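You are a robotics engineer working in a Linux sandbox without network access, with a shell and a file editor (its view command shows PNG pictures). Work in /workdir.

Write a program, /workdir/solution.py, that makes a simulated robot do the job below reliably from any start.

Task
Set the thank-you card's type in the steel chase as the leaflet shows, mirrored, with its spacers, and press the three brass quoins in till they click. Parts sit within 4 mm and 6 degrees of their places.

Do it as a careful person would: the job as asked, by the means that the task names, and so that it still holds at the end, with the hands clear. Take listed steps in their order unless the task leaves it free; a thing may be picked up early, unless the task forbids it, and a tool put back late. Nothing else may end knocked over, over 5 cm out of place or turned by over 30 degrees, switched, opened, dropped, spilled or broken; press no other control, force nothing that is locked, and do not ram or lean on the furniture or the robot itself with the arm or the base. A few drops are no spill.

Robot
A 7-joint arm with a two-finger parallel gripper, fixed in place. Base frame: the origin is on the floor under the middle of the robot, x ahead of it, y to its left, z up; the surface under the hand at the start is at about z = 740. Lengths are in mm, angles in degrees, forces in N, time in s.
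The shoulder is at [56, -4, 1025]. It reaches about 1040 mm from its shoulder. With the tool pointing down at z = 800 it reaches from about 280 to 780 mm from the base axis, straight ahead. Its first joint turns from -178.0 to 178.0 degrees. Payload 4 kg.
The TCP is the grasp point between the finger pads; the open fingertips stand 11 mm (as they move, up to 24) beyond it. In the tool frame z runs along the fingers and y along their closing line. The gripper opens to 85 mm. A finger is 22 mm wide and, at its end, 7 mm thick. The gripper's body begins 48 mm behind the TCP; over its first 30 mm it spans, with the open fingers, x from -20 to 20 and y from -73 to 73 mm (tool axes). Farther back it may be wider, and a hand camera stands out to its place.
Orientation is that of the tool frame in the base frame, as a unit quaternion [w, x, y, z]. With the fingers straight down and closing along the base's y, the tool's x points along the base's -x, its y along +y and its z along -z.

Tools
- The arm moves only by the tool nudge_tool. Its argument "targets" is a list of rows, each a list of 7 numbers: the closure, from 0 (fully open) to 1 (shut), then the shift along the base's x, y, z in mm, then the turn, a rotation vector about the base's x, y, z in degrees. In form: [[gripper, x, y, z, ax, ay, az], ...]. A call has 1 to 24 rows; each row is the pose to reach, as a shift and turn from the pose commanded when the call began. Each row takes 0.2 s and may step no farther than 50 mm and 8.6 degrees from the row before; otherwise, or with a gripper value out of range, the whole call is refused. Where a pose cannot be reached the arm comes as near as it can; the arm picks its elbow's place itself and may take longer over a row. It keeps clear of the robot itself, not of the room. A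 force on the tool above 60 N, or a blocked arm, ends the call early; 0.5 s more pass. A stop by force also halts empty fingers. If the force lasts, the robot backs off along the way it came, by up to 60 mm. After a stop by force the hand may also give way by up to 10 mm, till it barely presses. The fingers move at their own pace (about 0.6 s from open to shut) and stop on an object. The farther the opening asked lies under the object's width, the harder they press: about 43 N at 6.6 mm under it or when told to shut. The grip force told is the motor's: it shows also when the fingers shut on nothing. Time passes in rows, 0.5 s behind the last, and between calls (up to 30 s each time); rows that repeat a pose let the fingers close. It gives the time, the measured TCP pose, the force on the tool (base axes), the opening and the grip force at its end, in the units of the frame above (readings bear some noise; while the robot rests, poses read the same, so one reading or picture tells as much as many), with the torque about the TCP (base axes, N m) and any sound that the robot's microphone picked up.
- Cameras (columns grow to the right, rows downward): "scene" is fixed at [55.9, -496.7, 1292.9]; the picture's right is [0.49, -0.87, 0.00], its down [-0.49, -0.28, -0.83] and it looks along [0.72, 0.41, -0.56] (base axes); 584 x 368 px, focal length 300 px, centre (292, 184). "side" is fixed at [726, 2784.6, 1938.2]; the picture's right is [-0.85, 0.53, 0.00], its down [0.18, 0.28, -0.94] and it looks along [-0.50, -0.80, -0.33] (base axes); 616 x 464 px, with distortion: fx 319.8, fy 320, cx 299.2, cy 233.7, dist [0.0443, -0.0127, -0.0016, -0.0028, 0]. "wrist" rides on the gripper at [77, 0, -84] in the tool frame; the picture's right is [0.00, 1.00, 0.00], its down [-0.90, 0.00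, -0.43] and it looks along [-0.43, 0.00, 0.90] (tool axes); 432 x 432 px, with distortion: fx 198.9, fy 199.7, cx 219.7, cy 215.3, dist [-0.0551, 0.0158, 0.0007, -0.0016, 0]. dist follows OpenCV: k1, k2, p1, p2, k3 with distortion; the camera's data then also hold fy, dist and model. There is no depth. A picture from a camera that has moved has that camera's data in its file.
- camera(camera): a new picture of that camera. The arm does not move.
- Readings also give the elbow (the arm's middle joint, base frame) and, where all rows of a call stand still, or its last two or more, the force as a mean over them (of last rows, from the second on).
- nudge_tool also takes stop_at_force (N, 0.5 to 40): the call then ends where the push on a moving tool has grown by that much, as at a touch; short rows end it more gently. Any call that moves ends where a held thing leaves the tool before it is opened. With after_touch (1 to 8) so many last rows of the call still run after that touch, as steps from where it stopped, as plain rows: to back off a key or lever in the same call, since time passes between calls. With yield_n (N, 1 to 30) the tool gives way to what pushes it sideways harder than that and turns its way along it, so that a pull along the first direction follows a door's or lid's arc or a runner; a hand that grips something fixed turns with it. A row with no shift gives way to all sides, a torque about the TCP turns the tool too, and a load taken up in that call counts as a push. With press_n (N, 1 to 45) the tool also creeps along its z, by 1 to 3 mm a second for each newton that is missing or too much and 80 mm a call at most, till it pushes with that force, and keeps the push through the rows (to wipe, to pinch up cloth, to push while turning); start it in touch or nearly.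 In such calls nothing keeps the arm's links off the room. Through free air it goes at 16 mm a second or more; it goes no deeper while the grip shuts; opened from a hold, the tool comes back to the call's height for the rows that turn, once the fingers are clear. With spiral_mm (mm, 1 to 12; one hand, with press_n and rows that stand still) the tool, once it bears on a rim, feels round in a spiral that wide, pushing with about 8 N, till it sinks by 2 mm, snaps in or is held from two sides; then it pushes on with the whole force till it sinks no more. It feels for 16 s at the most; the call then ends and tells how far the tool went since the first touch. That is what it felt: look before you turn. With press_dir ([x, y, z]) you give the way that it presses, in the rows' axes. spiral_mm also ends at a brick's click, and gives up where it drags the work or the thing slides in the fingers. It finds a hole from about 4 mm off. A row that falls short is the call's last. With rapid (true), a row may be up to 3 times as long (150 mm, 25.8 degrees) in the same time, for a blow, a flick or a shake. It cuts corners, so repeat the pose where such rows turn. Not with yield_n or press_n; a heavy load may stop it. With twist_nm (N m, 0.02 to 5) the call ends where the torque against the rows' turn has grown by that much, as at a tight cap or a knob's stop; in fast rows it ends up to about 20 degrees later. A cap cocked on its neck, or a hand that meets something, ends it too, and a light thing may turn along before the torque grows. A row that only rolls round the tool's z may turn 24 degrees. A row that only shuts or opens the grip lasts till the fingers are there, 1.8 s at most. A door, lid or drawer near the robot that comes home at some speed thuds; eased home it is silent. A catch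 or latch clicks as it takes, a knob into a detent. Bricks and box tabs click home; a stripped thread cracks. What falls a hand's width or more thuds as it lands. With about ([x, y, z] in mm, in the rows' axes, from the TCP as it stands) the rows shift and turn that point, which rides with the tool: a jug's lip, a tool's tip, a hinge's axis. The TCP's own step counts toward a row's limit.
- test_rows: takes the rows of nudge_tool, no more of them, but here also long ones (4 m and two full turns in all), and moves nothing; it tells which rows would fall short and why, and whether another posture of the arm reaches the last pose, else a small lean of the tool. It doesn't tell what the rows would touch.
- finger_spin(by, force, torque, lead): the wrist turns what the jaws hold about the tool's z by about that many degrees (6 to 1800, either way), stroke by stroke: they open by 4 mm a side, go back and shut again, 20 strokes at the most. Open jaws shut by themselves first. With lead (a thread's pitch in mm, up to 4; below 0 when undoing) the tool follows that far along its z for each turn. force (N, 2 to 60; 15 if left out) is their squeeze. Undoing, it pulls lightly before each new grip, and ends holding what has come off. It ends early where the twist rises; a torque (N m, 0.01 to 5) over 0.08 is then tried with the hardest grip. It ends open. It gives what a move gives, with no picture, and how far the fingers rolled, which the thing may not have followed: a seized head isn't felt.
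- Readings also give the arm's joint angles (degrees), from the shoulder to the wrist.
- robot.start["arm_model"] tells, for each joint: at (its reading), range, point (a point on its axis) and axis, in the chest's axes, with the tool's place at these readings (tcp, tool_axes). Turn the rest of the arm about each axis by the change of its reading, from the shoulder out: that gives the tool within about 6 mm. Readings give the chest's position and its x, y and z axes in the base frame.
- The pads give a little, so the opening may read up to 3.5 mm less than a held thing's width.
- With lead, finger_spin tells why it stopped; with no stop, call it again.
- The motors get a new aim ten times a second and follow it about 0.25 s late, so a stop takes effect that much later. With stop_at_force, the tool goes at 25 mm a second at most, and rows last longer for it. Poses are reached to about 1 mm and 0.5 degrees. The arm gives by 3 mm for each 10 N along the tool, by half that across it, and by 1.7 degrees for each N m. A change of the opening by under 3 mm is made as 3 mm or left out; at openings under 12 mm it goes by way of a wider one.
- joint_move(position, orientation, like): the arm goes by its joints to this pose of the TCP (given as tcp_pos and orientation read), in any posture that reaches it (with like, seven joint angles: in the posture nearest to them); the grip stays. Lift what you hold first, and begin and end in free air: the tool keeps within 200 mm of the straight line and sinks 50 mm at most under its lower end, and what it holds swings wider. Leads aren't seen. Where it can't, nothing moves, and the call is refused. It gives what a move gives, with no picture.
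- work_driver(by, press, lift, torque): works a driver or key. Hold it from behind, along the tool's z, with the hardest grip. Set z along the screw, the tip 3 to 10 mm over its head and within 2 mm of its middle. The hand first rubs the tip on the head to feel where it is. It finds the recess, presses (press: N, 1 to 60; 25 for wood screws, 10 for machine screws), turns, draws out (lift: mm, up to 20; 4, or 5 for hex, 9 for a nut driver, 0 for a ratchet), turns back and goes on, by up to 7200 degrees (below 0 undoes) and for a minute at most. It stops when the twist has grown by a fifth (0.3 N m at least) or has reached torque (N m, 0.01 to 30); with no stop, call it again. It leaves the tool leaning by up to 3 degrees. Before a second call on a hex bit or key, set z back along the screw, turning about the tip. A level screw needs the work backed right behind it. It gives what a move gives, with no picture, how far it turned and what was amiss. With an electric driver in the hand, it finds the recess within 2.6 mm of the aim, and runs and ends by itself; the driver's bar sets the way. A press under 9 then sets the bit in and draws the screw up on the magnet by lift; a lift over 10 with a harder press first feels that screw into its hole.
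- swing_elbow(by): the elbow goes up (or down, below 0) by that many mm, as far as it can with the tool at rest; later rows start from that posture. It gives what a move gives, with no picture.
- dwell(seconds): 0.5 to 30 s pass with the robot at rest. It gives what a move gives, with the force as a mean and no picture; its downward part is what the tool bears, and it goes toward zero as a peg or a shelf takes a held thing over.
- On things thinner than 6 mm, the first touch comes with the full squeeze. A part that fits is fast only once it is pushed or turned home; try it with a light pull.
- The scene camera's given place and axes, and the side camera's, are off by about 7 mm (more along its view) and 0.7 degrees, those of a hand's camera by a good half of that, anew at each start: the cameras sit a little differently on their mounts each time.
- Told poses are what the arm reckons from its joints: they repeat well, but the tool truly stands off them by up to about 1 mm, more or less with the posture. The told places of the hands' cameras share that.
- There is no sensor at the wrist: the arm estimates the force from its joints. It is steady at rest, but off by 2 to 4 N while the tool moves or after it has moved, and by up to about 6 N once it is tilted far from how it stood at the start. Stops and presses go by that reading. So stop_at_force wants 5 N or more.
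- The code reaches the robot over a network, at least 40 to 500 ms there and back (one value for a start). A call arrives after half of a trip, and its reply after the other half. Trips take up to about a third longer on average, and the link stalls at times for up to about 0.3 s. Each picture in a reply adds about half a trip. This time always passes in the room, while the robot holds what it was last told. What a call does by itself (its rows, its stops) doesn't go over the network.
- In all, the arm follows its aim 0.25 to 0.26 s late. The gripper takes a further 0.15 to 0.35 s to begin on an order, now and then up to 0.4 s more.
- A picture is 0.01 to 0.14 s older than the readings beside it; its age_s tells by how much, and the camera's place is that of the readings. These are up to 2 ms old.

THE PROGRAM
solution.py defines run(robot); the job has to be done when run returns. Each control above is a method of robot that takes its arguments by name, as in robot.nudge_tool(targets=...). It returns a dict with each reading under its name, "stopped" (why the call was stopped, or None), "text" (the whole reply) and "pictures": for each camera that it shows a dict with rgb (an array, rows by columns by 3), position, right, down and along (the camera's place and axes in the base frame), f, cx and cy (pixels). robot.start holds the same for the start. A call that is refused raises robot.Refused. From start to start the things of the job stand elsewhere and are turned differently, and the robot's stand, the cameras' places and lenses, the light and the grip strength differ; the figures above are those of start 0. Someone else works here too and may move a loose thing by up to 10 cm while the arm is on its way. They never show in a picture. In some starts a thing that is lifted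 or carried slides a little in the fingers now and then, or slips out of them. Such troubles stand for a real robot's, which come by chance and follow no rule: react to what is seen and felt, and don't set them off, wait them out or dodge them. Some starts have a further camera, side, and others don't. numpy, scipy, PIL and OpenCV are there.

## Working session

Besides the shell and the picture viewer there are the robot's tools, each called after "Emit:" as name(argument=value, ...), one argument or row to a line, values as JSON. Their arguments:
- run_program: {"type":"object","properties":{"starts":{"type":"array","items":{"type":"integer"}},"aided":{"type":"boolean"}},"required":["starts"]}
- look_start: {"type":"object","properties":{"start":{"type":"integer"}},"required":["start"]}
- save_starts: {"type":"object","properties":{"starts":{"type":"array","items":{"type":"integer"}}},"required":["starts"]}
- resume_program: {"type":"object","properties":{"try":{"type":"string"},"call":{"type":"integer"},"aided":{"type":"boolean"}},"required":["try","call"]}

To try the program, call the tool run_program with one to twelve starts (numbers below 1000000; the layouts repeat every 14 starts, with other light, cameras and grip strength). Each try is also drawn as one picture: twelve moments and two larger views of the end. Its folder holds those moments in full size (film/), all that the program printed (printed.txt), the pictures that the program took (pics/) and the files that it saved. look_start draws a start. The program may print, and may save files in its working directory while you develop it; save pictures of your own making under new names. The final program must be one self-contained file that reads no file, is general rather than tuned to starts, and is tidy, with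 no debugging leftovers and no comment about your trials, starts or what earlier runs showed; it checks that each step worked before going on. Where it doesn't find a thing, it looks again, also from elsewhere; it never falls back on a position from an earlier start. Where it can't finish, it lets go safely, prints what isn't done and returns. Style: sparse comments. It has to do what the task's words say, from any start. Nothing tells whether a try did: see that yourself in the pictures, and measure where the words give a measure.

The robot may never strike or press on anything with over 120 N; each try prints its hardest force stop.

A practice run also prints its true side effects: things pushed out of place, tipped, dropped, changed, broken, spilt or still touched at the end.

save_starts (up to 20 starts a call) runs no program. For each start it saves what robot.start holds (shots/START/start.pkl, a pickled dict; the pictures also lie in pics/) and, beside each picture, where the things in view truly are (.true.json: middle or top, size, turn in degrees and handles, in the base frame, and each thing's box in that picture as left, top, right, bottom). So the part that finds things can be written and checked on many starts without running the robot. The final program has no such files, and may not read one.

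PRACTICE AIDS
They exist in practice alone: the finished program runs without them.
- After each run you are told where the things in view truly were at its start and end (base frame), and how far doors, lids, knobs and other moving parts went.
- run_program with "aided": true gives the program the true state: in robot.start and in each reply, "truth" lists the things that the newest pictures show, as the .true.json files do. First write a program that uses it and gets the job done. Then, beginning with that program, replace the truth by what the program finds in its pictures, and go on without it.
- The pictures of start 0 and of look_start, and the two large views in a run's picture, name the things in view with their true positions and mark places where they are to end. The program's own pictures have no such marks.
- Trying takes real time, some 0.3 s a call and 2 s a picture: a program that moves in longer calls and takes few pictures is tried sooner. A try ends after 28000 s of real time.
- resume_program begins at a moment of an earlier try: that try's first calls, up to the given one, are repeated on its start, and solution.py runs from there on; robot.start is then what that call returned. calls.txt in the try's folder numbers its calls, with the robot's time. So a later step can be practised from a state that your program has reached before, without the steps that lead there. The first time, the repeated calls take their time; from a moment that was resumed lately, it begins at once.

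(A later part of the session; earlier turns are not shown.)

```bash
cd /workdir && wc -l src/*.py && cat src/a_model.py
```

```text
  185 src/a_model.py
  493 src/b_vision.py
  164 src/c_arm.py
  536 src/d_job.py
   45 src/dev.py
 1423 total
"""Sets the thank-you card's type in the chase and locks it with the three quoins.

Lengths are in mm, angles in degrees. A part's frame has its origin under its middle and z up.
The chase's frame has x to the right and y up as in the leaflet's view from above.
"""
import time
from dataclasses import dataclass
from functools import lru_cache
from itertools import chain, product

import cv2
import numpy as np
from scipy.optimize import least_squares
from scipy.spatial.transform import Rotation

UP = np.array([0.0, 0.0, 1.0])


def turn(axis, degrees):
    return Rotation.from_euler(axis, degrees, degrees=True).as_matrix()


def wrap(angle, period=360):
    return (angle + period / 2) % period - period / 2


def along(heading):
    return np.array([np.cos(np.radians(heading)), np.sin(np.radians(heading)), 0.0])


def frame(origin=(0, 0, 0), rotation=None):
    m = np.eye(4)
    m[:3, 3] = origin
    if rotation is not None:
        m[:3, :3] = rotation
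    return m


def flat(x, y, z, yaw):
    return frame((x, y, z), turn("z", yaw))


def apply(m, points):
    return np.asarray(points, float) @ m[:3, :3].T + m[:3, 3]


def inverse(m):
    return np.linalg.inv(m)


def yaw_of(m):
    return np.degrees(np.arctan2(m[1, 0], m[0, 0]))


def grid(xs, ys, zs):
    return np.stack(np.meshgrid(xs, ys, zs, indexing="ij"), -1).reshape(-1, 3).astype(float)


# ---------------------------------------------------------------- the parts and the form

def rectangle(length, width):
    return turned([(length / 2, -width / 2), (length / 2, width / 2)])


def arc(x, y, radius, start, end):
    return [(x + radius * np.cos(a), y + radius * np.sin(a)) for a in np.radians(np.linspace(start, end, 7))]


def mirrored(half):
    return half + [(-x, y) for x, y in half[::-1]]


def turned(half):
    return half + [(-x, -y) for x, y in half]


@dataclass(frozen=True, eq=False)
class Kind:
    name: str
    family: str
    stuff: str
    size: tuple
    period: int = 180   # the part looks the same after this turn
    marks: tuple = ()   # outline of the glyph or knob, then of its hole
    mark_height: float = 0.0

    @property
    def height(self):
        return max(self.size[2], self.mark_height)


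def type_block(name, width, period, *marks):
    return Kind(name, "type", "pale wood", (width, 42.0, 22.0), period, marks, 23.0)


TYPE = {kind.name: kind for kind in (
    type_block("T", 27, 360, mirrored([(3.5, -17.5), (3.5, 11), (11.3, 11), (11.3, 17.5)])),
    type_block("H", 32, 180, turned([(6.6, -3.2), (6.6, -17.5), (13.6, -17.5), (13.6, 17.5), (6.6, 17.5), (6.6, 3.2)])),
    type_block("A", 33, 360, mirrored([(5.9, -10.2), (8.1, -17.5), (14.7, -17.5), (4, 17.5)]),
               [(3.7, -3.7), (0, 8), (-3.7, -3.7)]),
    type_block("N", 30, 180, turned([(6, 3.2), (6, -17.5), (12.8, -17.5), (12.8, 17.5), (5.4, 17.5)])),
    type_block("K", 28, 360, [(5, -17.5), (12, -17.5), (12, 17.5), (5, 17.5), (5, 6.5), (-3.5, 17.5), (-12, 17.5),
                              (-1.3, 3.3), (-11.8, -17.5), (-4.2, -17.5), (3.4, -3.2), (5, -5.3)]),
    type_block("Y", 32, 360, mirrored([(3.5, -17.5), (3.5, -2.7), (14.4, 17.5), (7, 17.5), (0.1, 5.3)])),
    type_block("O", 31, 180, turned(arc(0, 4.4, 13.1, 0, 180)), turned(arc(0, 4.4, 6.4, 0, 180))),
    type_block("U", 29, 360, arc(0, -5.1, 12.4, 180, 360) + [(12.4, 17.5), (5.4, 17.5)]
               + arc(0, -5.2, 5.4, 360, 180) + [(-5.4, 17.5), (-12.4, 17.5)]),
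    type_block("heart", 29, 360, mirrored([(0.1, -10.3), (7.7, -3), (11.6, 2), (12, 6), (10, 9.4), (6.5, 10.9),
                                           (3, 10), (0.1, 7.4)])),
)}
WIDE_DARK = Kind("wide dark spacer", "spacer", "dark wood", (166.0, 25.0, 15.0))
NARROW_DARK = Kind("narrow dark spacer", "spacer", "dark wood", (166.0, 17.0, 15.0))
WIDE_PALE = Kind("wide pale spacer", "spacer", "pale wood", (151.0, 34.0, 15.0))
NARROW_PALE = Kind("narrow pale spacer", "spacer", "pale wood", (151.0, 17.0, 15.0))
KNOB = (28.0, 12.0)
QUOIN = Kind("quoin", "quoin", "brass", (56.0, 22.0, 15.0), 180, (rectangle(*KNOB),), 23.0)
SPACERS = (WIDE_DARK, NARROW_DARK, WIDE_PALE, NARROW_PALE)

FLOOR, RIM = 4.0, 19.0
OUTER = (126.8, 106.6)
CHASE = Kind("chase", "chase", "steel", (2 * OUTER[0], 2 * OUTER[1], RIM + 2))
LEFT, RIGHT, TOP, BOTTOM = -104.8, 103.0, 84.7, -82.6
NOTCH_DEPTH, NOTCH_HALF = 8.6, 28.5
FOOT_NOTCHES, SIDE_NOTCH = (-44.0, 36.2), 1.05
POCKET = ([(LEFT, TOP), (LEFT, BOTTOM)]
          + [(x + s * NOTCH_HALF, BOTTOM - d * NOTCH_DEPTH) for x in FOOT_NOTCHES
             for s, d in ((-1, 0), (-1, 1), (1, 1), (1, 0))]
          + [(RIGHT, BOTTOM)]
          + [(RIGHT + d * NOTCH_DEPTH, SIDE_NOTCH + s * NOTCH_HALF) for s, d in ((-1, 0), (-1, 1), (1, 1), (1, 0))]
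          + [(RIGHT, TOP)])


@dataclass(eq=False)
class Slot:
    kind: Kind
    x: float
    y: float
    yaw: float = 0.0
    beside_type: bool = False   # a finger has to fit between this spacer and the taller type

    @property
    def pose(self):
        return flat(self.x, self.y, FLOOR, self.yaw)


def line_of_type(names, y):
    """A line is given as it prints, and is set from right to left."""
    slots, x = [], -79.5
    for name in names[::-1]:
        width = TYPE[name].size[0] + 0.2
        slots.append(Slot(TYPE[name], x + width / 2, y))
        x += width
    return slots


FORM = ([Slot(WIDE_DARK, -92.1, 1.05, 90), Slot(WIDE_PALE, -4.0, 67.5)]
        + line_of_type("THANK", 29.3)
        + [Slot(NARROW_PALE, -4.0, -0.4, beside_type=True)]
        + line_of_type(["heart", "Y", "O", "U", "heart"], -30.1)
        + [Slot(NARROW_PALE, -4.0, -59.8, beside_type=True), Slot(NARROW_DARK, 80.3, 1.05, 90, beside_type=True)]
        + [Slot(QUOIN, x, -79.9) for x in FOOT_NOTCHES] + [Slot(QUOIN, 100.3, SIDE_NOTCH, 90)])


@dataclass(eq=False)
class Part:
    kind: Kind
    pose: np.ndarray
    score: float = 0.0
    distance: float = 0.0   # from the camera that saw it

    @property
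    def at(self):
        return self.pose[:3, 3]

    def corners(self, z):
        length, width, _ = self.kind.size
        return apply(self.pose, grid([-length / 2, length / 2], [-width / 2, width / 2], [z]))

    def gap_to(self, points):
        """Horizontal distance of points from the part's outline, below 0 inside."""
        q = np.abs(apply(inverse(self.pose), points)[..., :2]) - np.array(self.kind.size[:2]) / 2
        return np.linalg.norm(np.maximum(q, 0), axis=-1) + np.minimum(q.max(-1), 0)
```

```bash
cd /workdir && cat src/b_vision.py
```

```text
# ---------------------------------------------------------------- seeing

CAMERA_AT = np.array([76.85, 0.0, -85.4])
CAMERA_AXES = (turn("y", -25.48) @ turn("z", 90)).T   # rows: the picture's right, down and ahead in the tool frame


def fingertip(opening):
    """How far the fingertips stand beyond the TCP."""
    return float(np.interp(opening, [0, 17, 30, 42, 53, 64, 75, 85], [23.7, 23.9, 23.2, 22.1, 20.3, 17.9, 14.7, 10.8]))


class View:
    """A wrist picture. Colour ratios against the green mat tell things apart; plain mixes locate their edges."""

    def __init__(self, picture, opening, mount):
        self.picture = picture
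        r, g, b = cv2.split(cv2.GaussianBlur(picture["rgb"].astype(np.float32), (0, 0), 0.6))
        total = r + g + b + 30
        red, yellow = (r - g) / total, (g - b) / total
        mat = (red < -0.035) & (yellow > -0.005) & (yellow < 0.08) & (total > 200)
        red0, yellow0 = (np.median(red[mat]), np.median(yellow[mat])) if mat.sum() > 2000 else (-0.075, 0.025)
        red, yellow = red - np.float32(red0), yellow - np.float32(yellow0)
        self.channel = {"red": red, "yellow": yellow, "warm": red + yellow / 2}
        mixes = {"light": 0.3 * total, "pale wood": r - b / 2, "dark wood": r - g, "brass": r - b, "green": g}
        self.channel.update({name: mix / np.median(total[:250]) for name, mix in mixes.items()})
        self.remount(mount)
        self.clear = self.not_hidden_by_hand(opening, mount)

    def not_hidden_by_hand(self, opening, mount):
        clear = np.ones(self.picture["rgb"].shape[:2], np.uint8)
        y, z = opening / 2, fingertip(opening)
        finger = 11, [(y, z), (y + 7, z), (y + 14, z - 12), (y, z - 38), (y + 14, z - 38)]
        links = 16, [(y - 1, z - 36), (y + 25, z - 36), (y + 60, z - 55), (5, -55), (90, -55)]
        for half, outline in (finger, links):
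            for side in (-1, 1):
                corners = np.array([(x, side * v, w) for x in (-half, half) for v, w in outline])
                pixels = self.pixel((corners - CAMERA_AT) @ CAMERA_AXES.T - mount[:3])
                cv2.fillConvexPoly(clear, cv2.convexHull(np.int32(pixels.round())), 0)
        clear[int(0.8 * len(clear)):] = 0
        margin = 9 if mount.any() else 17
        clear = cv2.erode(clear, np.ones((margin, margin), np.uint8))
        clear[:3], clear[:, :3], clear[:, -3:] = 0, 0, 0
        return clear

    def hide(self, part):
        length, width, _ = part.kind.size
        corners = grid([-length / 2 - 2, length / 2 + 2], [-width / 2 - 2, width / 2 + 2], [0, part.kind.height])
        cv2.fillConvexPoly(self.clear, cv2.convexHull(np.int32(self.project(apply(part.pose, corners)).round())), 0)

    def placement(self, mount):
        p = self.picture
        axes = np.array([p["right"], p["down"], p["along"]])
        return p["position"] + mount[:3] @ axes, Rotation.from_rotvec(mount[3:], degrees=True).as_matrix() @ axes

    def remount(self, mount):
        self.eye, self.axes = self.placement(mount)

    def pixel(self, local):
        p = self.picture
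        depth = np.maximum(local[..., 2], 1)
        x, y = np.clip(local[..., 0] / depth, -2, 2), np.clip(local[..., 1] / depth, -2, 2)
        k1, k2, p1, p2, k3 = p.get("dist", np.zeros(5))
        r2 = x * x + y * y
        radial = 1 + r2 * (k1 + r2 * (k2 + r2 * k3))
        u = x * radial + 2 * p1 * x * y + p2 * (r2 + 2 * x * x)
        v = y * radial + 2 * p2 * x * y + p1 * (r2 + 2 * y * y)
        return np.stack([p["f"] * u + p["cx"], p.get("fy", p["f"]) * v + p["cy"]], -1)

    def project(self, points, mount=None):
        eye, axes = (self.eye, self.axes) if mount is None else self.placement(mount)
        return self.pixel((points - eye) @ axes.T)

    def read(self, name, pixels):
        uv = pixels.astype(np.float32).reshape(len(pixels), -1, 2)
        image, how = (self.clear, cv2.INTER_NEAREST) if name == "clear" else (self.channel[name], cv2.INTER_LINEAR)
        return cv2.remap(image, uv[..., 0], uv[..., 1], how).reshape(pixels.shape[:-1])

    def sees(self, points):
        return self.read("clear", self.project(points)) > 0

    def pixel_size(self, point):
        return np.linalg.norm(point - self.eye) / self.picture["f"]

    def plan(self, xs, ys, z):
        """Pixels of a level grid (rows along y), and which of them are in sight."""
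        points = grid(xs, ys, [z]).reshape(len(xs), len(ys), 3).transpose(1, 0, 2)
        pixels = self.project(points)
        steep = np.linalg.norm(points[..., :2] - self.eye[:2], axis=-1) < 1.6 * (self.eye[2] - z)
        return pixels, (self.read("clear", pixels) > 0) & steep

    def match(self, edges, pose, name, reach):
        """Looks across each edge point for the steepest fall of a channel."""
        points = apply(pose, edges[:, :3])
        at = self.project(points)
        tangent = self.project(points + edges[:, 3:6] @ pose[:3, :3].T) - at
        tangent /= np.linalg.norm(tangent, axis=1, keepdims=True) + 1e-9
        normal = tangent[:, ::-1] * [1, -1]
        normal *= np.sign(((self.project(points + edges[:, 6:9] @ pose[:3, :3].T) - at) * normal).sum(1))[:, None]
        steps = np.arange(-reach - 1.5, reach + 1.6, 0.5)
        line = at[:, None] + steps[:, None] * normal[:, None]
        profile = sum(self.read(name, line + k * tangent[:, None]) for k in (-1, 0, 1)) / 3
        fall = (profile[:, :-4] + profile[:, 1:-3] - profile[:, 3:-1] - profile[:, 4:]) / 2
        steps = steps[2:-2]
        best = 1 + np.argmax(fall[:, 1:-1] * (1 - 0.3 * (steps[1:-1] / reach) ** 2), 1)
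        a, b, c = (fall[np.arange(len(at)), best + k] for k in (-1, 0, 1))
        offset = steps[best] + 0.5 * np.clip((a - c) / np.minimum(2 * (a - 2 * b + c), -1e-9), -1, 1)
        seen = self.read("clear", at) > 0
        return Match(self, edges[:, :3], at + offset[:, None] * normal, normal, offset, seen, seen & (b > 0.014))


@dataclass
class Match:
    view: View
    points: np.ndarray
    pixels: np.ndarray
    normals: np.ndarray
    offsets: np.ndarray
    seen: np.ndarray
    found: np.ndarray

    def errors(self, pose, mount=None):
        k = self.found
        return ((self.view.project(apply(pose, self.points[k]), mount) - self.pixels[k]) * self.normals[k]).sum(1)

    def hits(self, tolerance=1.2):
        return self.found & (np.abs(self.offsets) < tolerance)


def edge_points(a, b, normal, step):
    """Rows of point, tangent and the direction in which the channel falls."""
    length = np.linalg.norm(b - a)
    tangent = (b - a) / length
    margin = min(2.0, length / 2)
    spots = np.linspace(margin, length - margin, max(1, int(round((length - 2 * margin) / step)) + 1))
    return np.hstack([a + spots[:, None] * tangent, np.tile([*tangent, *normal], (len(spots), 1))])


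def polygon_edges(outline, z, step, outward=True):
    corners = np.array([(x, y, z) for x, y in outline], float)
    sign = np.sign(cv2.contourArea(np.float32(corners[:, :2]), True)) * (1 if outward else -1)
    return np.vstack([edge_points(a, b, sign * np.cross(b - a, UP) / np.linalg.norm(b - a), step)
                      for a, b in zip(corners, np.roll(corners, -1, 0)) if np.linalg.norm(b - a) > 2.5])


@lru_cache(None)
def face_edges(kind):
    length, width, height = kind.size
    corners = np.array([(x, y, height) for x, y in rectangle(length, width)])
    return np.vstack([edge_points(a, b, np.cross(b - a, UP) / np.linalg.norm(b - a), 2 + np.linalg.norm(b - a) / 50)
                      for a, b in zip(corners, np.roll(corners, -1, 0))])


@lru_cache(None)
def mark_edges(kind):
    return np.vstack([polygon_edges(m, kind.mark_height, 2.5, i > 0) for i, m in enumerate(kind.marks)])


def mark_channel(kind):
    return "green" if kind.name == "heart" else kind.stuff


def fit(match_all, pose_of, start, reaches, prior):
    """Alternates between finding edges and moving the model onto them."""
    values = np.array(start, float)
    for reach in reaches:
        matches = match_all(pose_of(values), reach)
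        for _ in range(3):
            def errors(v):
                pose = pose_of(v)
                return np.concatenate([m.errors(pose) for m in matches])
            e = errors(values)
            if len(e) < 8:
                return values
            slope = np.stack([(errors(values + d) - e) / 0.05 for d in 0.05 * np.eye(len(values))], 1)
            weighted = slope.T / (1 + (3 * e / reach) ** 2)
            values -= np.linalg.solve(weighted @ slope + np.diag(prior), weighted @ e + prior * (values - start))
    return values


def side_shows(view, pose, edges, height):
    """Whether the wall under each edge of a top face is in sight."""
    to_eye = apply(inverse(pose), view.eye) - edges[:, :3]
    return height * (to_eye * edges[:, 6:]).sum(1) * view.picture["f"] / (to_eye ** 2).sum(1) > 1


def match_face(view, kind, pose, reach):
    edges = face_edges(kind)
    shaded = side_shows(view, pose, edges, kind.size[2]) & (kind.stuff == "dark wood")
    plain = "dark wood" if kind.stuff == "dark wood" else "pale wood"
    return [view.match(edges[k], pose, name, reach) for k, name in ((~shaded, plain), (shaded, "light")) if k.any()]


def match_part(view, kind, pose, reach, outline=True):
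    matches = match_face(view, kind, pose, reach) if outline or kind.family != "type" else []
    if kind.marks:
        edges = mark_edges(kind).copy()
        if kind.family == "type":
            # A glyph's flank is as dark as its face, so towards the camera it ends at its foot.
            edges[((apply(inverse(pose), view.eye) - edges[:, :3]) * edges[:, 6:]).sum(1) < 0, 2] = kind.size[2]
        matches.append(view.match(edges, pose, mark_channel(kind), reach))
    return matches


def fit_flat(view, kind, pose, reaches=(3, 2, 1.5), outline=True):
    def pose_of(v):
        return pose @ flat(v[0], v[1], 0, v[2])
    return pose_of(fit(lambda p, reach: match_part(view, kind, p, reach, outline), pose_of, np.zeros(3), reaches,
                       np.full(3, 0.02)))


def fit_held(view, kind, pose, reaches=(6, 3, 2, 1.5)):
    """Between the pads a part can only slide along its x and z and swing about its y."""
    def pose_of(v):
        return pose @ frame(kind.height * UP + [v[0], 0, v[1]], turn("y", v[2])) @ frame(-kind.height * UP)
    return pose_of(fit(lambda p, reach: match_part(view, kind, p, reach, outline=False), pose_of, np.zeros(3), reaches,
                       np.array([0.05, 0.5, 0.3])))


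def draw(polygons, half, step, yaw=0.0):
    """Polygons as a soft mask on a square grid round the origin (rows along y)."""
    n = 2 * int(half / step) + 1
    image = np.zeros((4 * n, 4 * n), np.float32)
    for i, polygon in enumerate(polygons):
        corners = np.array(polygon) @ turn("z", yaw)[:2, :2].T * 4 / step + 2 * n - 0.5
        cv2.fillPoly(image, [np.int32(corners.round())], float(i == 0))
    return cv2.resize(image, (n, n), interpolation=cv2.INTER_AREA)


def mark_likeness(view, kind, pose):
    length, width, height = kind.size
    points = grid(np.arange(1 - length / 2, length / 2 - 0.5), np.arange(1 - width / 2, width / 2 - 0.5), [height])
    to_eye = apply(inverse(pose), view.eye) - points
    on_mark = np.float32(points + to_eye / to_eye[:, 2:] * (kind.mark_height - height) + 40)
    mark = cv2.GaussianBlur(draw(kind.marks, 40, 1.0), (0, 0), 0.4 + 0.8 * view.pixel_size(pose[:3, 3]))
    wanted = cv2.remap(mark, on_mark[:, :1], on_mark[:, 1:2], cv2.INTER_LINEAR).ravel()
    pixels = view.project(apply(pose, points))
    seen = view.read("clear", pixels) > 0
    if seen.mean() < 0.3:
        return 0.0
    values = view.read("yellow" if kind is QUOIN else mark_channel(kind), pixels)[seen]
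    if values.std() < 0.008 or wanted[seen].std() < 0.05:
        return 0.0
    return -float(np.corrcoef(values, wanted[seen])[0, 1])


def wood_share(view, kind, pose, any_wood):
    """How much of a spacer's face has its colour."""
    length, width, height = kind.size
    points = grid(np.linspace(4 - length / 2, length / 2 - 4, 30), np.linspace(4 - width / 2, width / 2 - 4, 4), [height])
    pixels = view.project(apply(pose, points))
    pixels = pixels[view.read("clear", pixels) > 0]
    if len(pixels) < 20 or not any_wood and (np.median(view.read("yellow", pixels)) > 0.018) != (kind.stuff == "pale wood"):
        return 0.0
    return float((view.read("warm", pixels) > 0.07).mean())


def outline_support(view, kind, pose):
    """The share of the face's outline that is in sight, and how much of that shows as an edge; the ends count extra."""
    matches = match_face(view, kind, pose, 2)
    tolerance = max(1.0, 0.9 / view.pixel_size(pose[:3, 3]))
    hits, seen, x = (np.concatenate(c) for c in zip(*[(m.hits(tolerance), m.seen, m.points[:, 0]) for m in matches]))
    ends = [seen & (side * x > kind.size[0] / 2 - 0.1) for side in (-1, 1)]
    ends = [hits[end].mean() for end in ends if end.sum() > 2]
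    return seen.mean(), 0.65 * hits.sum() / max(1, seen.sum()) + 0.35 * (np.mean(ends) if ends else 0)


def judge(view, kind, pose, outline=True):
    """From 0 to 1: how well the picture bears out this part at this pose."""
    if kind.marks and not outline:
        return mark_likeness(view, kind, pose)
    matches = match_face(view, kind, pose, 2)
    tolerance = max(1.0, 0.9 / view.pixel_size(pose[:3, 3]))
    hits, seen, x = (np.concatenate(c) for c in zip(*[(m.hits(tolerance), m.seen, m.points[:, 0]) for m in matches]))
    if seen.mean() < (0.7 if outline else 0.3):
        return 0.0
    support = hits.sum() / seen.sum()
    if kind.marks:
        return mark_likeness(view, kind, pose) * min(1.0, 0.4 + 0.75 * support)
    ends = [seen & (side * x > kind.size[0] / 2 - 0.1) for side in (-1, 1)]
    ends = [hits[end].mean() for end in ends if end.sum() > 2]
    return wood_share(view, kind, pose, not outline) * (0.65 * support + 0.35 * (np.mean(ends) if ends else 0))


def amid_mat(view, part):
    length, width, _ = part.kind.size
    ring = polygon_edges(rectangle(length + 16, width + 16), 0, 5)[:, :3]
    pixels = np.array([view.project(apply(part.pose, ring + z * UP)) for z in (0, part.kind.height)])
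    seen = (view.read("clear", pixels) > 0).all(0)
    return seen.any() and is_mat(view, pixels).any(0)[seen].mean() > 0.55


@lru_cache(4096)
def template(kind, yaw, step, lean):
    """The part's face from above and the area to compare; lean is how far its raised mark appears shifted."""
    length, width = kind.size[:2]
    half = np.hypot(length + 9, width + 9) / 2
    face = draw([rectangle(length, width)], half, step, yaw)
    if kind.marks:
        shift = turn("z", -yaw)[:2, :2] @ lean
        face *= 1 - draw([np.array(m) + shift for m in kind.marks], half, step, yaw)
    return cv2.GaussianBlur(face, (0, 0), 0.7), np.uint8(draw([rectangle(length + 9, width + 9)], half, step, yaw) > 0.5)


def guess(view, kind, centre, span, yaws, base):
    """The best correlation with the part within span of centre, and the pose there."""
    step, top = 1.5 if kind.marks else 2.0, base + kind.size[2]
    lean = tuple(np.round((centre - view.eye[:2]) * (kind.height - kind.size[2]) / (view.eye[2] - top) * (kind is QUOIN)))
    n = len(template(kind, 0, step, lean)[0]) // 2
    xs, ys = (c + step * np.arange(-n - int(s / step), n + int(s / step) + 1) for c, s in zip(centre, span))
    pixels, seen = view.plan(xs, ys, top)
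    image = view.read(mark_channel(kind), pixels)
    image[~seen] = image.mean()
    best = (-np.inf, flat(*centre, base, 0))
    for yaw in yaws:
        face, area = template(kind, int(yaw) % kind.period, step, lean)
        answer = np.nan_to_num(cv2.matchTemplate(image, face, cv2.TM_CCOEFF_NORMED, mask=area), posinf=0, neginf=0)
        _, value, _, (i, j) = cv2.minMaxLoc(answer)
        if value > best[0]:
            best = (value, flat(xs[i + n], ys[j + n], base, yaw))
    return best


def identify(view, spots, base):
    """The part that best explains a blob, given as the x and y of its cells."""
    _, sides, angle = cv2.minAreaRect(np.float32(spots))
    long, short = max(sides), min(sides)
    angle += 90 * (sides[1] > sides[0])
    middle, span = (spots.min(0) + spots.max(0)) / 2, np.ptp(spots, axis=0) / 2
    trials = []
    if long > 90:
        yaws = 2 * round(angle / 2) + np.arange(-4, 5, 2) if short < 48 else np.arange(0, 180, 4)
        trials += [(k, guess(view, k, middle, span, yaws, base)[1]) for k in SPACERS]
    if long <= 90 or short > 30 or long > 185:
        small = [(k, *guess(view, k, middle, np.maximum(span - 8, 10), range(0, k.period, 10), base))
                 for k in (*TYPE.values(), QUOIN)]
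        trials += [(k, pose) for k, _, pose in sorted(small, key=lambda s: -s[1])[:3]]
    parts = []
    for kind, pose in trials:
        pose = fit_flat(view, kind, pose)
        parts.append(Part(kind, pose, judge(view, kind, pose), np.linalg.norm(view.eye - pose[:3, 3])))
    return max(parts, key=lambda p: p.score)


def find_parts(view, table, allowed):
    """The parts that a view shows, and the middles of the blobs that it leaves unexplained."""
    step = 2.0
    reach = 1.6 * (view.eye[2] - table)
    xs, ys = (np.arange(c - reach, c + reach, step) for c in view.eye[:2])
    pixels, seen = view.plan(xs, ys, table + 15)
    cells = np.stack([*np.meshgrid(xs, ys), np.full(seen.shape, table + 15)], -1)
    mask = np.uint8(seen & (view.read("red", pixels) > 0.055))
    disc = cv2.getStructuringElement(cv2.MORPH_ELLIPSE, (5, 5))
    mask = cv2.morphologyEx(cv2.morphologyEx(mask, cv2.MORPH_OPEN, np.ones((2, 2), np.uint8)), cv2.MORPH_CLOSE, disc)
    behind = view.eye + (cells - view.eye) * (view.eye[2] - table) / (view.eye[2] - table - 15)
    mask[mask > 0] = allowed(cells[mask > 0]) & allowed(behind[mask > 0])
    parts, unexplained = [], []
    for _ in range(3):
        mask = cv2.morphologyEx(mask, cv2.MORPH_OPEN, disc)
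        count, labels = cv2.connectedComponents(mask)
        for label in range(1, count):
            blob = labels == label
            spots = cells[blob]
            mask[blob] = 0
            if not 400 < len(spots) * step ** 2 < 20000:
                continue
            part = identify(view, spots[:, :2], table)
            if part.score > 0.77 and amid_mat(view, part) and all(p.gap_to(part.at) > 3 for p in parts):
                parts.append(part)
                mask[blob] = part.gap_to(spots) > 6
            elif not parts or min(p.gap_to(spots.mean(0)) for p in parts) > 15:
                unexplained.append(spots.mean(0))
    return parts, unexplained


CHASE_OUTLINE = polygon_edges(rectangle(2 * OUTER[0], 2 * OUTER[1]), RIM, 5)
CHASE_POCKET = polygon_edges(POCKET, RIM, 4, outward=False)


def match_chase(view, pose, reach, filled=()):
    """The outline against the mat, and the pocket's rim where its dark wall shows."""
    eye = apply(inverse(pose), view.eye)
    outline = CHASE_OUTLINE[~side_shows(view, pose, CHASE_OUTLINE, RIM)]
    bare = ((eye - CHASE_POCKET[:, :3]) * CHASE_POCKET[:, 6:]).sum(1) > 0.12 * eye[2]
    for slot in filled:
        bare &= Part(slot.kind, slot.pose).gap_to(CHASE_POCKET[:, :3]) > 8
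    matches = [view.match(outline, pose, "red", reach)]
    if bare.any():
        matches.append(view.match(CHASE_POCKET[bare], pose, "light", reach))
    return matches


def share_found(matches):
    return sum(m.hits().sum() for m in matches) / max(60, sum(m.seen.sum() for m in matches))


def fit_chase(view, pose, filled=(), reaches=(4, 2, 1.5)):
    def pose_of(v):
        return pose @ flat(v[0], v[1], 0, v[2])
    pose = pose_of(fit(lambda p, reach: match_chase(view, p, reach, filled), pose_of, np.zeros(3), reaches,
                       np.full(3, 0.2)))
    return pose, share_found(match_chase(view, pose, 2, filled))


def is_mat(view, pixels):
    return (view.read("red", pixels) < 0.028) & (view.read("yellow", pixels) > -0.035)


def search_chase(views, table):
    """The pose, but for a half turn, at which a steel frame lies within mat."""
    step = 4.0
    xs, ys = np.arange(120, 1000, step), np.arange(-800, 800, step)
    votes, count = np.zeros((2, len(ys), len(xs)), np.float32), 0
    for view in views:
        pixels, seen = view.plan(xs, ys, table + RIM)
        red, yellow = view.read("red", pixels), view.read("yellow", pixels)
        votes += seen * np.array([(red > 0.028) & (red < 0.1) & (yellow < -0.02), is_mat(view, pixels)])
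        count = count + seen
    steel, mat = np.float32(votes / np.maximum(count, 1))
    best = (-np.inf, None)
    for yaw in range(0, 180, 3):
        outer = draw([rectangle(2 * OUTER[0], 2 * OUTER[1])], 190, step, yaw)
        walls = outer - draw([rectangle(2 * OUTER[0] - 36, 2 * OUTER[1] - 36)], 190, step, yaw)
        ring = draw([rectangle(2 * OUTER[0] + 36, 2 * OUTER[1] + 36)], 190, step, yaw) - outer
        answer = (cv2.matchTemplate(steel - mat, walls / walls.sum(), cv2.TM_CCORR)
                  + cv2.matchTemplate(mat - steel, ring / ring.sum(), cv2.TM_CCORR))
        _, value, _, (i, j) = cv2.minMaxLoc(answer)
        if value > best[0]:
            best = (value, flat(xs[i + len(ring) // 2], ys[j + len(ring) // 2], table, yaw))
    return best[1] if best[0] > 0.8 else None


def calibrate(views, chase, mount, table=None, reaches=(9, 6, 3, 2, 1.5)):
    """Finds how the camera sits on its mount, and the chase, from views of the empty chase."""
    values = np.array([*chase[:3, 3], yaw_of(chase), *mount])
    expected = np.array([0, 0, chase[2, 3] if table is None else table, 0, 0, 0, 0, 0, 0, 0])
    weights = np.array([0, 0, 0.3 if table is None else 100, 0, 0.3, 0.3, 0.3, 2, 2, 2])
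    for reach in (*reaches, None):
        for view in views:
            view.remount(values[4:])
        matches = [m for view in views for m in match_chase(view, flat(*values[:4]), reach or 2)]
        if reach:
            def errors(v):
                return np.concatenate([m.errors(flat(*v[:4]), v[4:]) for m in matches])
            def weighted(v, w=1 / np.hypot(1, 3 * errors(values) / reach)):
                return np.concatenate([w * errors(v), weights * (v - expected)])
            values = least_squares(weighted, values, x_scale="jac").x
    return flat(*values[:4]), values[4:], share_found(matches)


class Mat:
    """A map of the cutting mat. Whatever wide area at the back never shows as mat counts as something tall."""
    STEP = 4.0
    XS, YS = np.arange(60, 1240, STEP), np.arange(-960, 960, STEP)
    CELLS = grid(XS, YS, [0]).reshape(len(XS), -1, 3).transpose(1, 0, 2)

    def __init__(self, views, table):
        self.table = table
        self.free = np.zeros(self.CELLS.shape[:2], bool)
        for view in views:
            self.add(view)
        _, labels, stats, _ = cv2.connectedComponentsWithStats(np.uint8(self.free))
        self.free = labels == 1 + np.argmax(stats[1:, cv2.CC_STAT_AREA])
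        hull = cv2.convexHull(cv2.findNonZero(np.uint8(self.free)))
        self.inside = self.depth(cv2.fillConvexPoly(np.zeros(labels.shape, np.uint8), hull, 1))
        x, y, _, rows = cv2.boundingRect(hull)
        self.back = np.zeros_like(self.free)
        self.back[y:y + rows, x + int(250 / self.STEP):] = True
        self.to_tall = None

    def add(self, view):
        pixels, seen = view.plan(self.XS, self.YS, self.table)
        self.free |= cv2.morphologyEx(np.uint8(seen & is_mat(view, pixels)), cv2.MORPH_OPEN, np.ones((3, 3), np.uint8)) > 0

    def depth(self, mask):
        return cv2.distanceTransform(np.uint8(mask), cv2.DIST_L2, 5) * self.STEP

    def discount(self, low_things):
        for thing in low_things:
            near = np.abs(self.CELLS - thing.at)[..., :2].max(-1) < max(thing.kind.size)
            self.free[near] |= thing.gap_to(self.CELLS[near]) < 8
        tall = cv2.morphologyEx(np.uint8(~self.free & self.back), cv2.MORPH_OPEN,
                                cv2.getStructuringElement(cv2.MORPH_ELLIPSE, (13, 13)))
        self.to_tall = self.depth(1 - tall) - self.depth(tall)

    def read(self, layer, points):
        i, j = (np.clip(np.int32((points[..., k] - axis[0]) / self.STEP + 0.5), 0, len(axis) - 1)
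                for k, axis in enumerate((self.XS, self.YS)))
        return layer[j, i]

    def holds(self, points):
        return (self.read(self.inside, points) > 8) & (self.read(self.to_tall, points) > -35)
```

```bash
cd /workdir && cat src/c_arm.py && cat src/dev.py && cat build.py ed.py lg.sh
```

```text
# ---------------------------------------------------------------- the arm

OPEN = 85.0
WRIST_LENGTH, WRIST_REACH = 309.5, (275.0, 720.0)
ROLL_LIMIT = 160.0
SWING_RADIUS = 620.0


class Setback(Exception):
    """A step went wrong and may be tried again."""


def hand(heading, tilt=0.0, lean=0.0):
    """The camera's side faces heading; tilt points the fingers that way, lean across it."""
    return turn("z", heading) @ turn("y", -tilt) @ turn("x", lean) @ np.diag([1.0, -1.0, -1.0])


def hand_at(point, rotation, tool_point):
    """The tool's pose that brings one of its points to a place."""
    return frame(point - rotation @ np.asarray(tool_point, float), rotation)


def shifted(pose, shift):
    return frame(pose[:3, 3] + shift, pose[:3, :3])


def angle_between(a, b):
    return np.degrees(Rotation.from_matrix(a[:3, :3] @ b[:3, :3].T).magnitude())


def between(a, b, share):
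    swing = Rotation.from_matrix(b[:3, :3] @ a[:3, :3].T).as_rotvec()
    return frame(a[:3, 3] + share * (b[:3, 3] - a[:3, 3]), Rotation.from_rotvec(share * swing).as_matrix() @ a[:3, :3])


@lru_cache(None)
def hand_shape(opening):
    """Points on the hand's surface, in the tool frame."""
    y, z = opening / 2, fingertip(opening)
    fingers = [grid([-11, 0, 11], [-y - thick, -y, y, y + thick], [z - back])
               for thick, back in ((6.5, 0), (12.5, 6.5), (12.5, 18), (12.5, 30))]
    links = grid([-19, 19], [-y - 30, 0, y + 30], [-25, -48, -78])
    body = [np.array([46 * along(a) - back * UP for a in range(0, 360, 30)]) for back in (78, 120, 180, 260)]
    camera = grid([55, 78, 100], [-25, 0, 25], [-110, -78])
    return np.vstack([*fingers, links, *body, camera])


class Arm:
    def __init__(self, robot):
        self.robot = robot
        self.shoulder = np.array(robot.start["chest position"]) + [60, 0, 0]
        self.note(robot.start)
        self.aim, self.opening = self.pose, OPEN
        self.clicked = False

    def note(self, state):
        w, *xyz = state["orientation"]
        self.state, self.pose = state, frame(state["tcp_pos"], Rotation.from_quat([*xyz, w]).as_matrix())

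    @property
    def width(self):
        return self.state["width"]

    def polar(self, point):
        x, y = point[:2] - self.shoulder[:2]
        return np.hypot(x, y), np.degrees(np.arctan2(y, x))

    def spot(self, radius, bearing, z):
        return np.array([*self.shoulder[:2], z]) + radius * along(bearing)

    def roll(self, pose):
        return wrap(yaw_of(pose) - self.polar(pose[:3, 3])[1])

    def stretch(self, pose):
        return np.linalg.norm(apply(pose, -WRIST_LENGTH * UP) - self.shoulder)

    def reaches(self, pose):
        return (WRIST_REACH[0] < self.stretch(pose) < WRIST_REACH[1] and self.polar(pose[:3, 3])[0] > 240
                and abs(self.roll(pose)) < ROLL_LIMIT)

    def picture(self):
        time.sleep(0.4)   # a picture is older than its readings, so the arm has to be at rest
        picture = self.robot.camera(camera="wrist")["pictures"]["wrist"]
        axes = Rotation.from_matrix([picture["right"], picture["down"], picture["along"]]).as_matrix()
        self.pose = hand_at(np.array(picture["position"]), axes.T @ CAMERA_AXES, CAMERA_AT)
        log("   . pic", self.pose[:3, 3] - self.aim[:3, 3], Rotation.from_matrix(self.pose[:3, :3] @ self.aim[:3, :3].T).as_rotvec(degrees=True))  #dev
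        return picture

    def unwind(self, pose):
        """Goes to a pose in free air by the joints, into the posture with the elbow above the arm."""
        x, y, z, w = Rotation.from_matrix(pose[:3, :3]).as_quat().tolist()
        like = [self.polar(pose[:3, 3])[1], 20, 0, 90, 0, 70, self.roll(pose)]
        self.note(self.robot.joint_move(position=pose[:3, 3].tolist(), orientation=[w, x, y, z],
                                        like=[float(a) for a in like]))
        self.aim = self.pose
        log("unwind", self.state["tcp_pos"], self.state["joint angles"], self.state["stopped"])  #dev

    def run(self, poses, **options):
        """One row for each pose. Tells why the arm stopped early, if it did."""
        for first in range(0, len(poses), 24):
            chunk = poses[first:first + 24]
            rows = [[1 - self.opening / OPEN, *(p[:3, 3] - self.aim[:3, 3]),
                     *Rotation.from_matrix(p[:3, :3] @ self.aim[:3, :3].T).as_rotvec(degrees=True)] for p in chunk]
            self.note(self.robot.nudge_tool(targets=np.array(rows).tolist(), **options))
            self.clicked |= "click" in self.state["text"]
            log_move(self, chunk[-1], len(rows), options)  #dev
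            self.aim = self.pose if self.state["stopped"] else chunk[-1]
            if self.state["stopped"]:
                return self.state["stopped"]
        return None

    def move(self, *goals, step=40.0, **options):
        poses, last = [], self.aim
        for goal in goals:
            count = 1 + int(max(np.linalg.norm(goal[:3, 3] - last[:3, 3]) / step, angle_between(goal, last) / min(8, step / 2)))
            poses += [between(last, goal, k / count) for k in range(1, count + 1)]
            last = goal
        return self.run(poses, **options)

    def go(self, *goals, **options):
        """A move that should meet nothing."""
        if stopped := self.move(*goals, **options):
            raise Setback(f"the arm stopped: {stopped}")

    def settle(self, goal):
        self.go(goal, step=20)

    def grip(self, opening):
        self.opening = float(np.clip(opening, 0, OPEN))
        self.run([self.aim])

    def swing(self, start, goal):
        """Poses on an arc round the shoulder, along which the last joint never passes its stop."""
        ends = np.array([[*self.polar(p[:3, 3]), p[2, 3], self.roll(p)] for p in (start, goal)])
        attitudes = [frame(rotation=turn("z", -yaw_of(p)) @ p[:3, :3]) for p in (start, goal)]
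        radius, bearing, z, roll = ends[1] - ends[0]
        length = np.linalg.norm([radius, np.radians(bearing) * ends[:, 0].max(), z])
        count = 1 + int(max(length / 42, np.hypot(bearing + roll, angle_between(*attitudes)) / 8))
        poses = []
        for share in np.arange(1, count + 1) / count:
            radius, bearing, z, roll = ends[0] + share * (ends[1] - ends[0])
            poses.append(flat(*self.spot(radius, bearing, z), bearing + roll) @ between(*attitudes, share))
        return poses

    def travel(self, goal, height):
        """Goes to a far pose, no lower than height, and drawn in from the tall things at the table's back."""
        def waypoint(pose, limit):
            radius, bearing = self.polar(pose[:3, 3])
            return frame(self.spot(min(radius, limit), bearing, max(pose[2, 3], height)), pose[:3, :3])

        if self.aim[2, 3] < height - 2:
            self.go(waypoint(self.aim, np.inf))
        near = np.linalg.norm(goal[:3, 3] - self.aim[:3, 3]) < 120 and angle_between(goal, self.aim) < 25
        route = [] if near else [waypoint(self.aim, SWING_RADIUS), waypoint(goal, SWING_RADIUS)]
        route = [self.aim, *route, waypoint(goal, np.inf)]
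        if stopped := self.run([p for a, b in zip(route, route[1:]) if not np.allclose(a, b) for p in self.swing(a, b)]):
            raise Setback(f"the arm stopped: {stopped}")
        if goal[2, 3] < height:
            self.go(goal)
        if np.linalg.norm(self.pose[:3, 3] - goal[:3, 3]) > 8 or angle_between(self.pose, goal) > 4:
            self.aim = self.pose
            raise Setback("the arm fell short")



import time as _time
_LOG = open("dev.txt", "w")
def _f(a):
    if isinstance(a, (np.ndarray, list, tuple)) and len(a) and not isinstance(a[0], str):
        return "[" + " ".join(_f(x) for x in a) + "]"
    if isinstance(a, (float, np.floating)):
        return f"{a:.2f}".rstrip("0").rstrip(".")
    return str(a)
def log(*a):
    print(*map(_f, a), file=_LOG, flush=True)
_CALLS = [0]
def log_move(arm, goal, n, options):
    s = arm.state
    extra = [l for l in s["text"].split("\n") if not l.startswith(("chest", "joint", "elbow", "orient", "time", "tcp_pos", "wrist_force", "ft_torque", "width", "grip_force"))]
    log("   .", s["time"], n, options or "", np.round(goal[:3, 3], 1), "err", np.round(arm.pose[:3, 3] - goal[:3, 3], 1), angle_between(arm.pose, goal), "F", s["wrist_force"], "w", s["width"], s["grip_force"], "j", np.round(s["joint angles"]), " | ".join(extra))
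def log_stock(job):
    log("stock", len(job.loose), [f"{p.kind.name[:13]}({p.at[0]:.0f},{p.at[1]:.0f},{yaw_of(p.pose):.0f};{p.score:.2f})" for p in job.loose], "unexplained", [np.round(s[:2]) for s in job.unexplained])
    m = job.mat
    im = cv2.applyColorMap(np.uint8(np.clip(m.to_tall + 60, 0, 255)), cv2.COLORMAP_TURBO); im[m.free == 0] //= 2; im[m.to_tall < 0, 2] = 255
    cv2.imwrite(f"mat{job.surveys}.png", im.transpose(1, 0, 2)[::-1, ::-1])
def log_grasp(job, g, part):
    if g is None: log("grasp none", part.kind.name, part.at); return
    log("grasp", part.kind.name, part.at[:2], yaw_of(part.pose), "score", part.score, "exact", g.exact, "cost", g.cost, "tilt", np.degrees(np.arccos(min(1, -g.pose[2, 2]))), "roll", job.arm.roll(g.pose), "skew", wrap(yaw_of(g.part.pose) - yaw_of(part.pose)), "open", g.opening, "room", job.room(apply(g.pose, hand_shape(round(g.opening))), but=part))
def log_tool(job, seat):
    p = inverse(job.chase) @ job.arm.pose @ job.held.pose
    log("part at", p[:3, 3] - seat[:3, 3], Rotation.from_matrix(p[:3, :3] @ seat[:3, :3].T).as_rotvec(degrees=True), "F", np.array(job.arm.state["wrist_force"]) @ job.chase[:3, :3])
import pickle as _pickle
_KNOWN = [*TYPE.values(), *SPACERS, QUOIN, CHASE, *FORM]
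class _P(_pickle.Pickler):
    def persistent_id(self, o):
        if isinstance(o, (Kind, Slot)): return next((i for i, k in enumerate(_KNOWN) if k is o), None)
        return {Part: "Part", Mat: "Mat"}.get(o) if isinstance(o, type) else None
class _U(_pickle.Unpickler):
    def persistent_load(self, i): return globals()[i] if isinstance(i, str) else _KNOWN[i]
def checkpoint(job, name=None):
    name = name or f"ck{len(job.filled)}"
    state = {k: v for k, v in job.__dict__.items() if k != "arm"}
    with open(f"{name}.pkl", "wb") as f: _P(f).dump((state, job.arm.opening))
    log("   . checkpoint", name, job.arm.state["time"])
def restore(job):
    if job.arm.state["time"] < 1: return False
    state, job.arm.opening = _U(open(open("/workdir/resume.txt").read().strip(), "rb")).load()
    job.__dict__.update(state)
    return True
import sys,re
dev='final' not in sys.argv
s=''.join(open(f'src/{n}.py').read().rstrip('\n')+'\n\n\n' for n in ('a_model','b_vision','c_arm','d_job')).rstrip('\n')+'\n'
if dev: s+=open('src/dev.py').read()
else: s=''.join(l for l in s.splitlines(True) if not l.rstrip().endswith('#dev'))
open('solution.py','w').write(s); compile(s,'solution.py','exec'); print(len(s.splitlines()),'lines')
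def sub(path, old, new):
    s=open(path).read(); assert s.count(old)==1, (path, old, s.count(old)); open(path,'w').write(s.replace(old,new))
def cut(path, a, b, new):
    s=open(path).read(); i=s.index(a); j=s.index(b,i) if b else len(s); open(path,'w').write(s[:i]+new+s[j:])
M,V,A,J,D=[f'src/{n}.py' for n in ('a_model','b_vision','c_arm','d_job','dev')]
#!/bin/bash
# usage: lg.sh dir  -> dev log without plain moves
grep -v '^   \.' $1/dev.txt | cut -c1-${2:-200}
```

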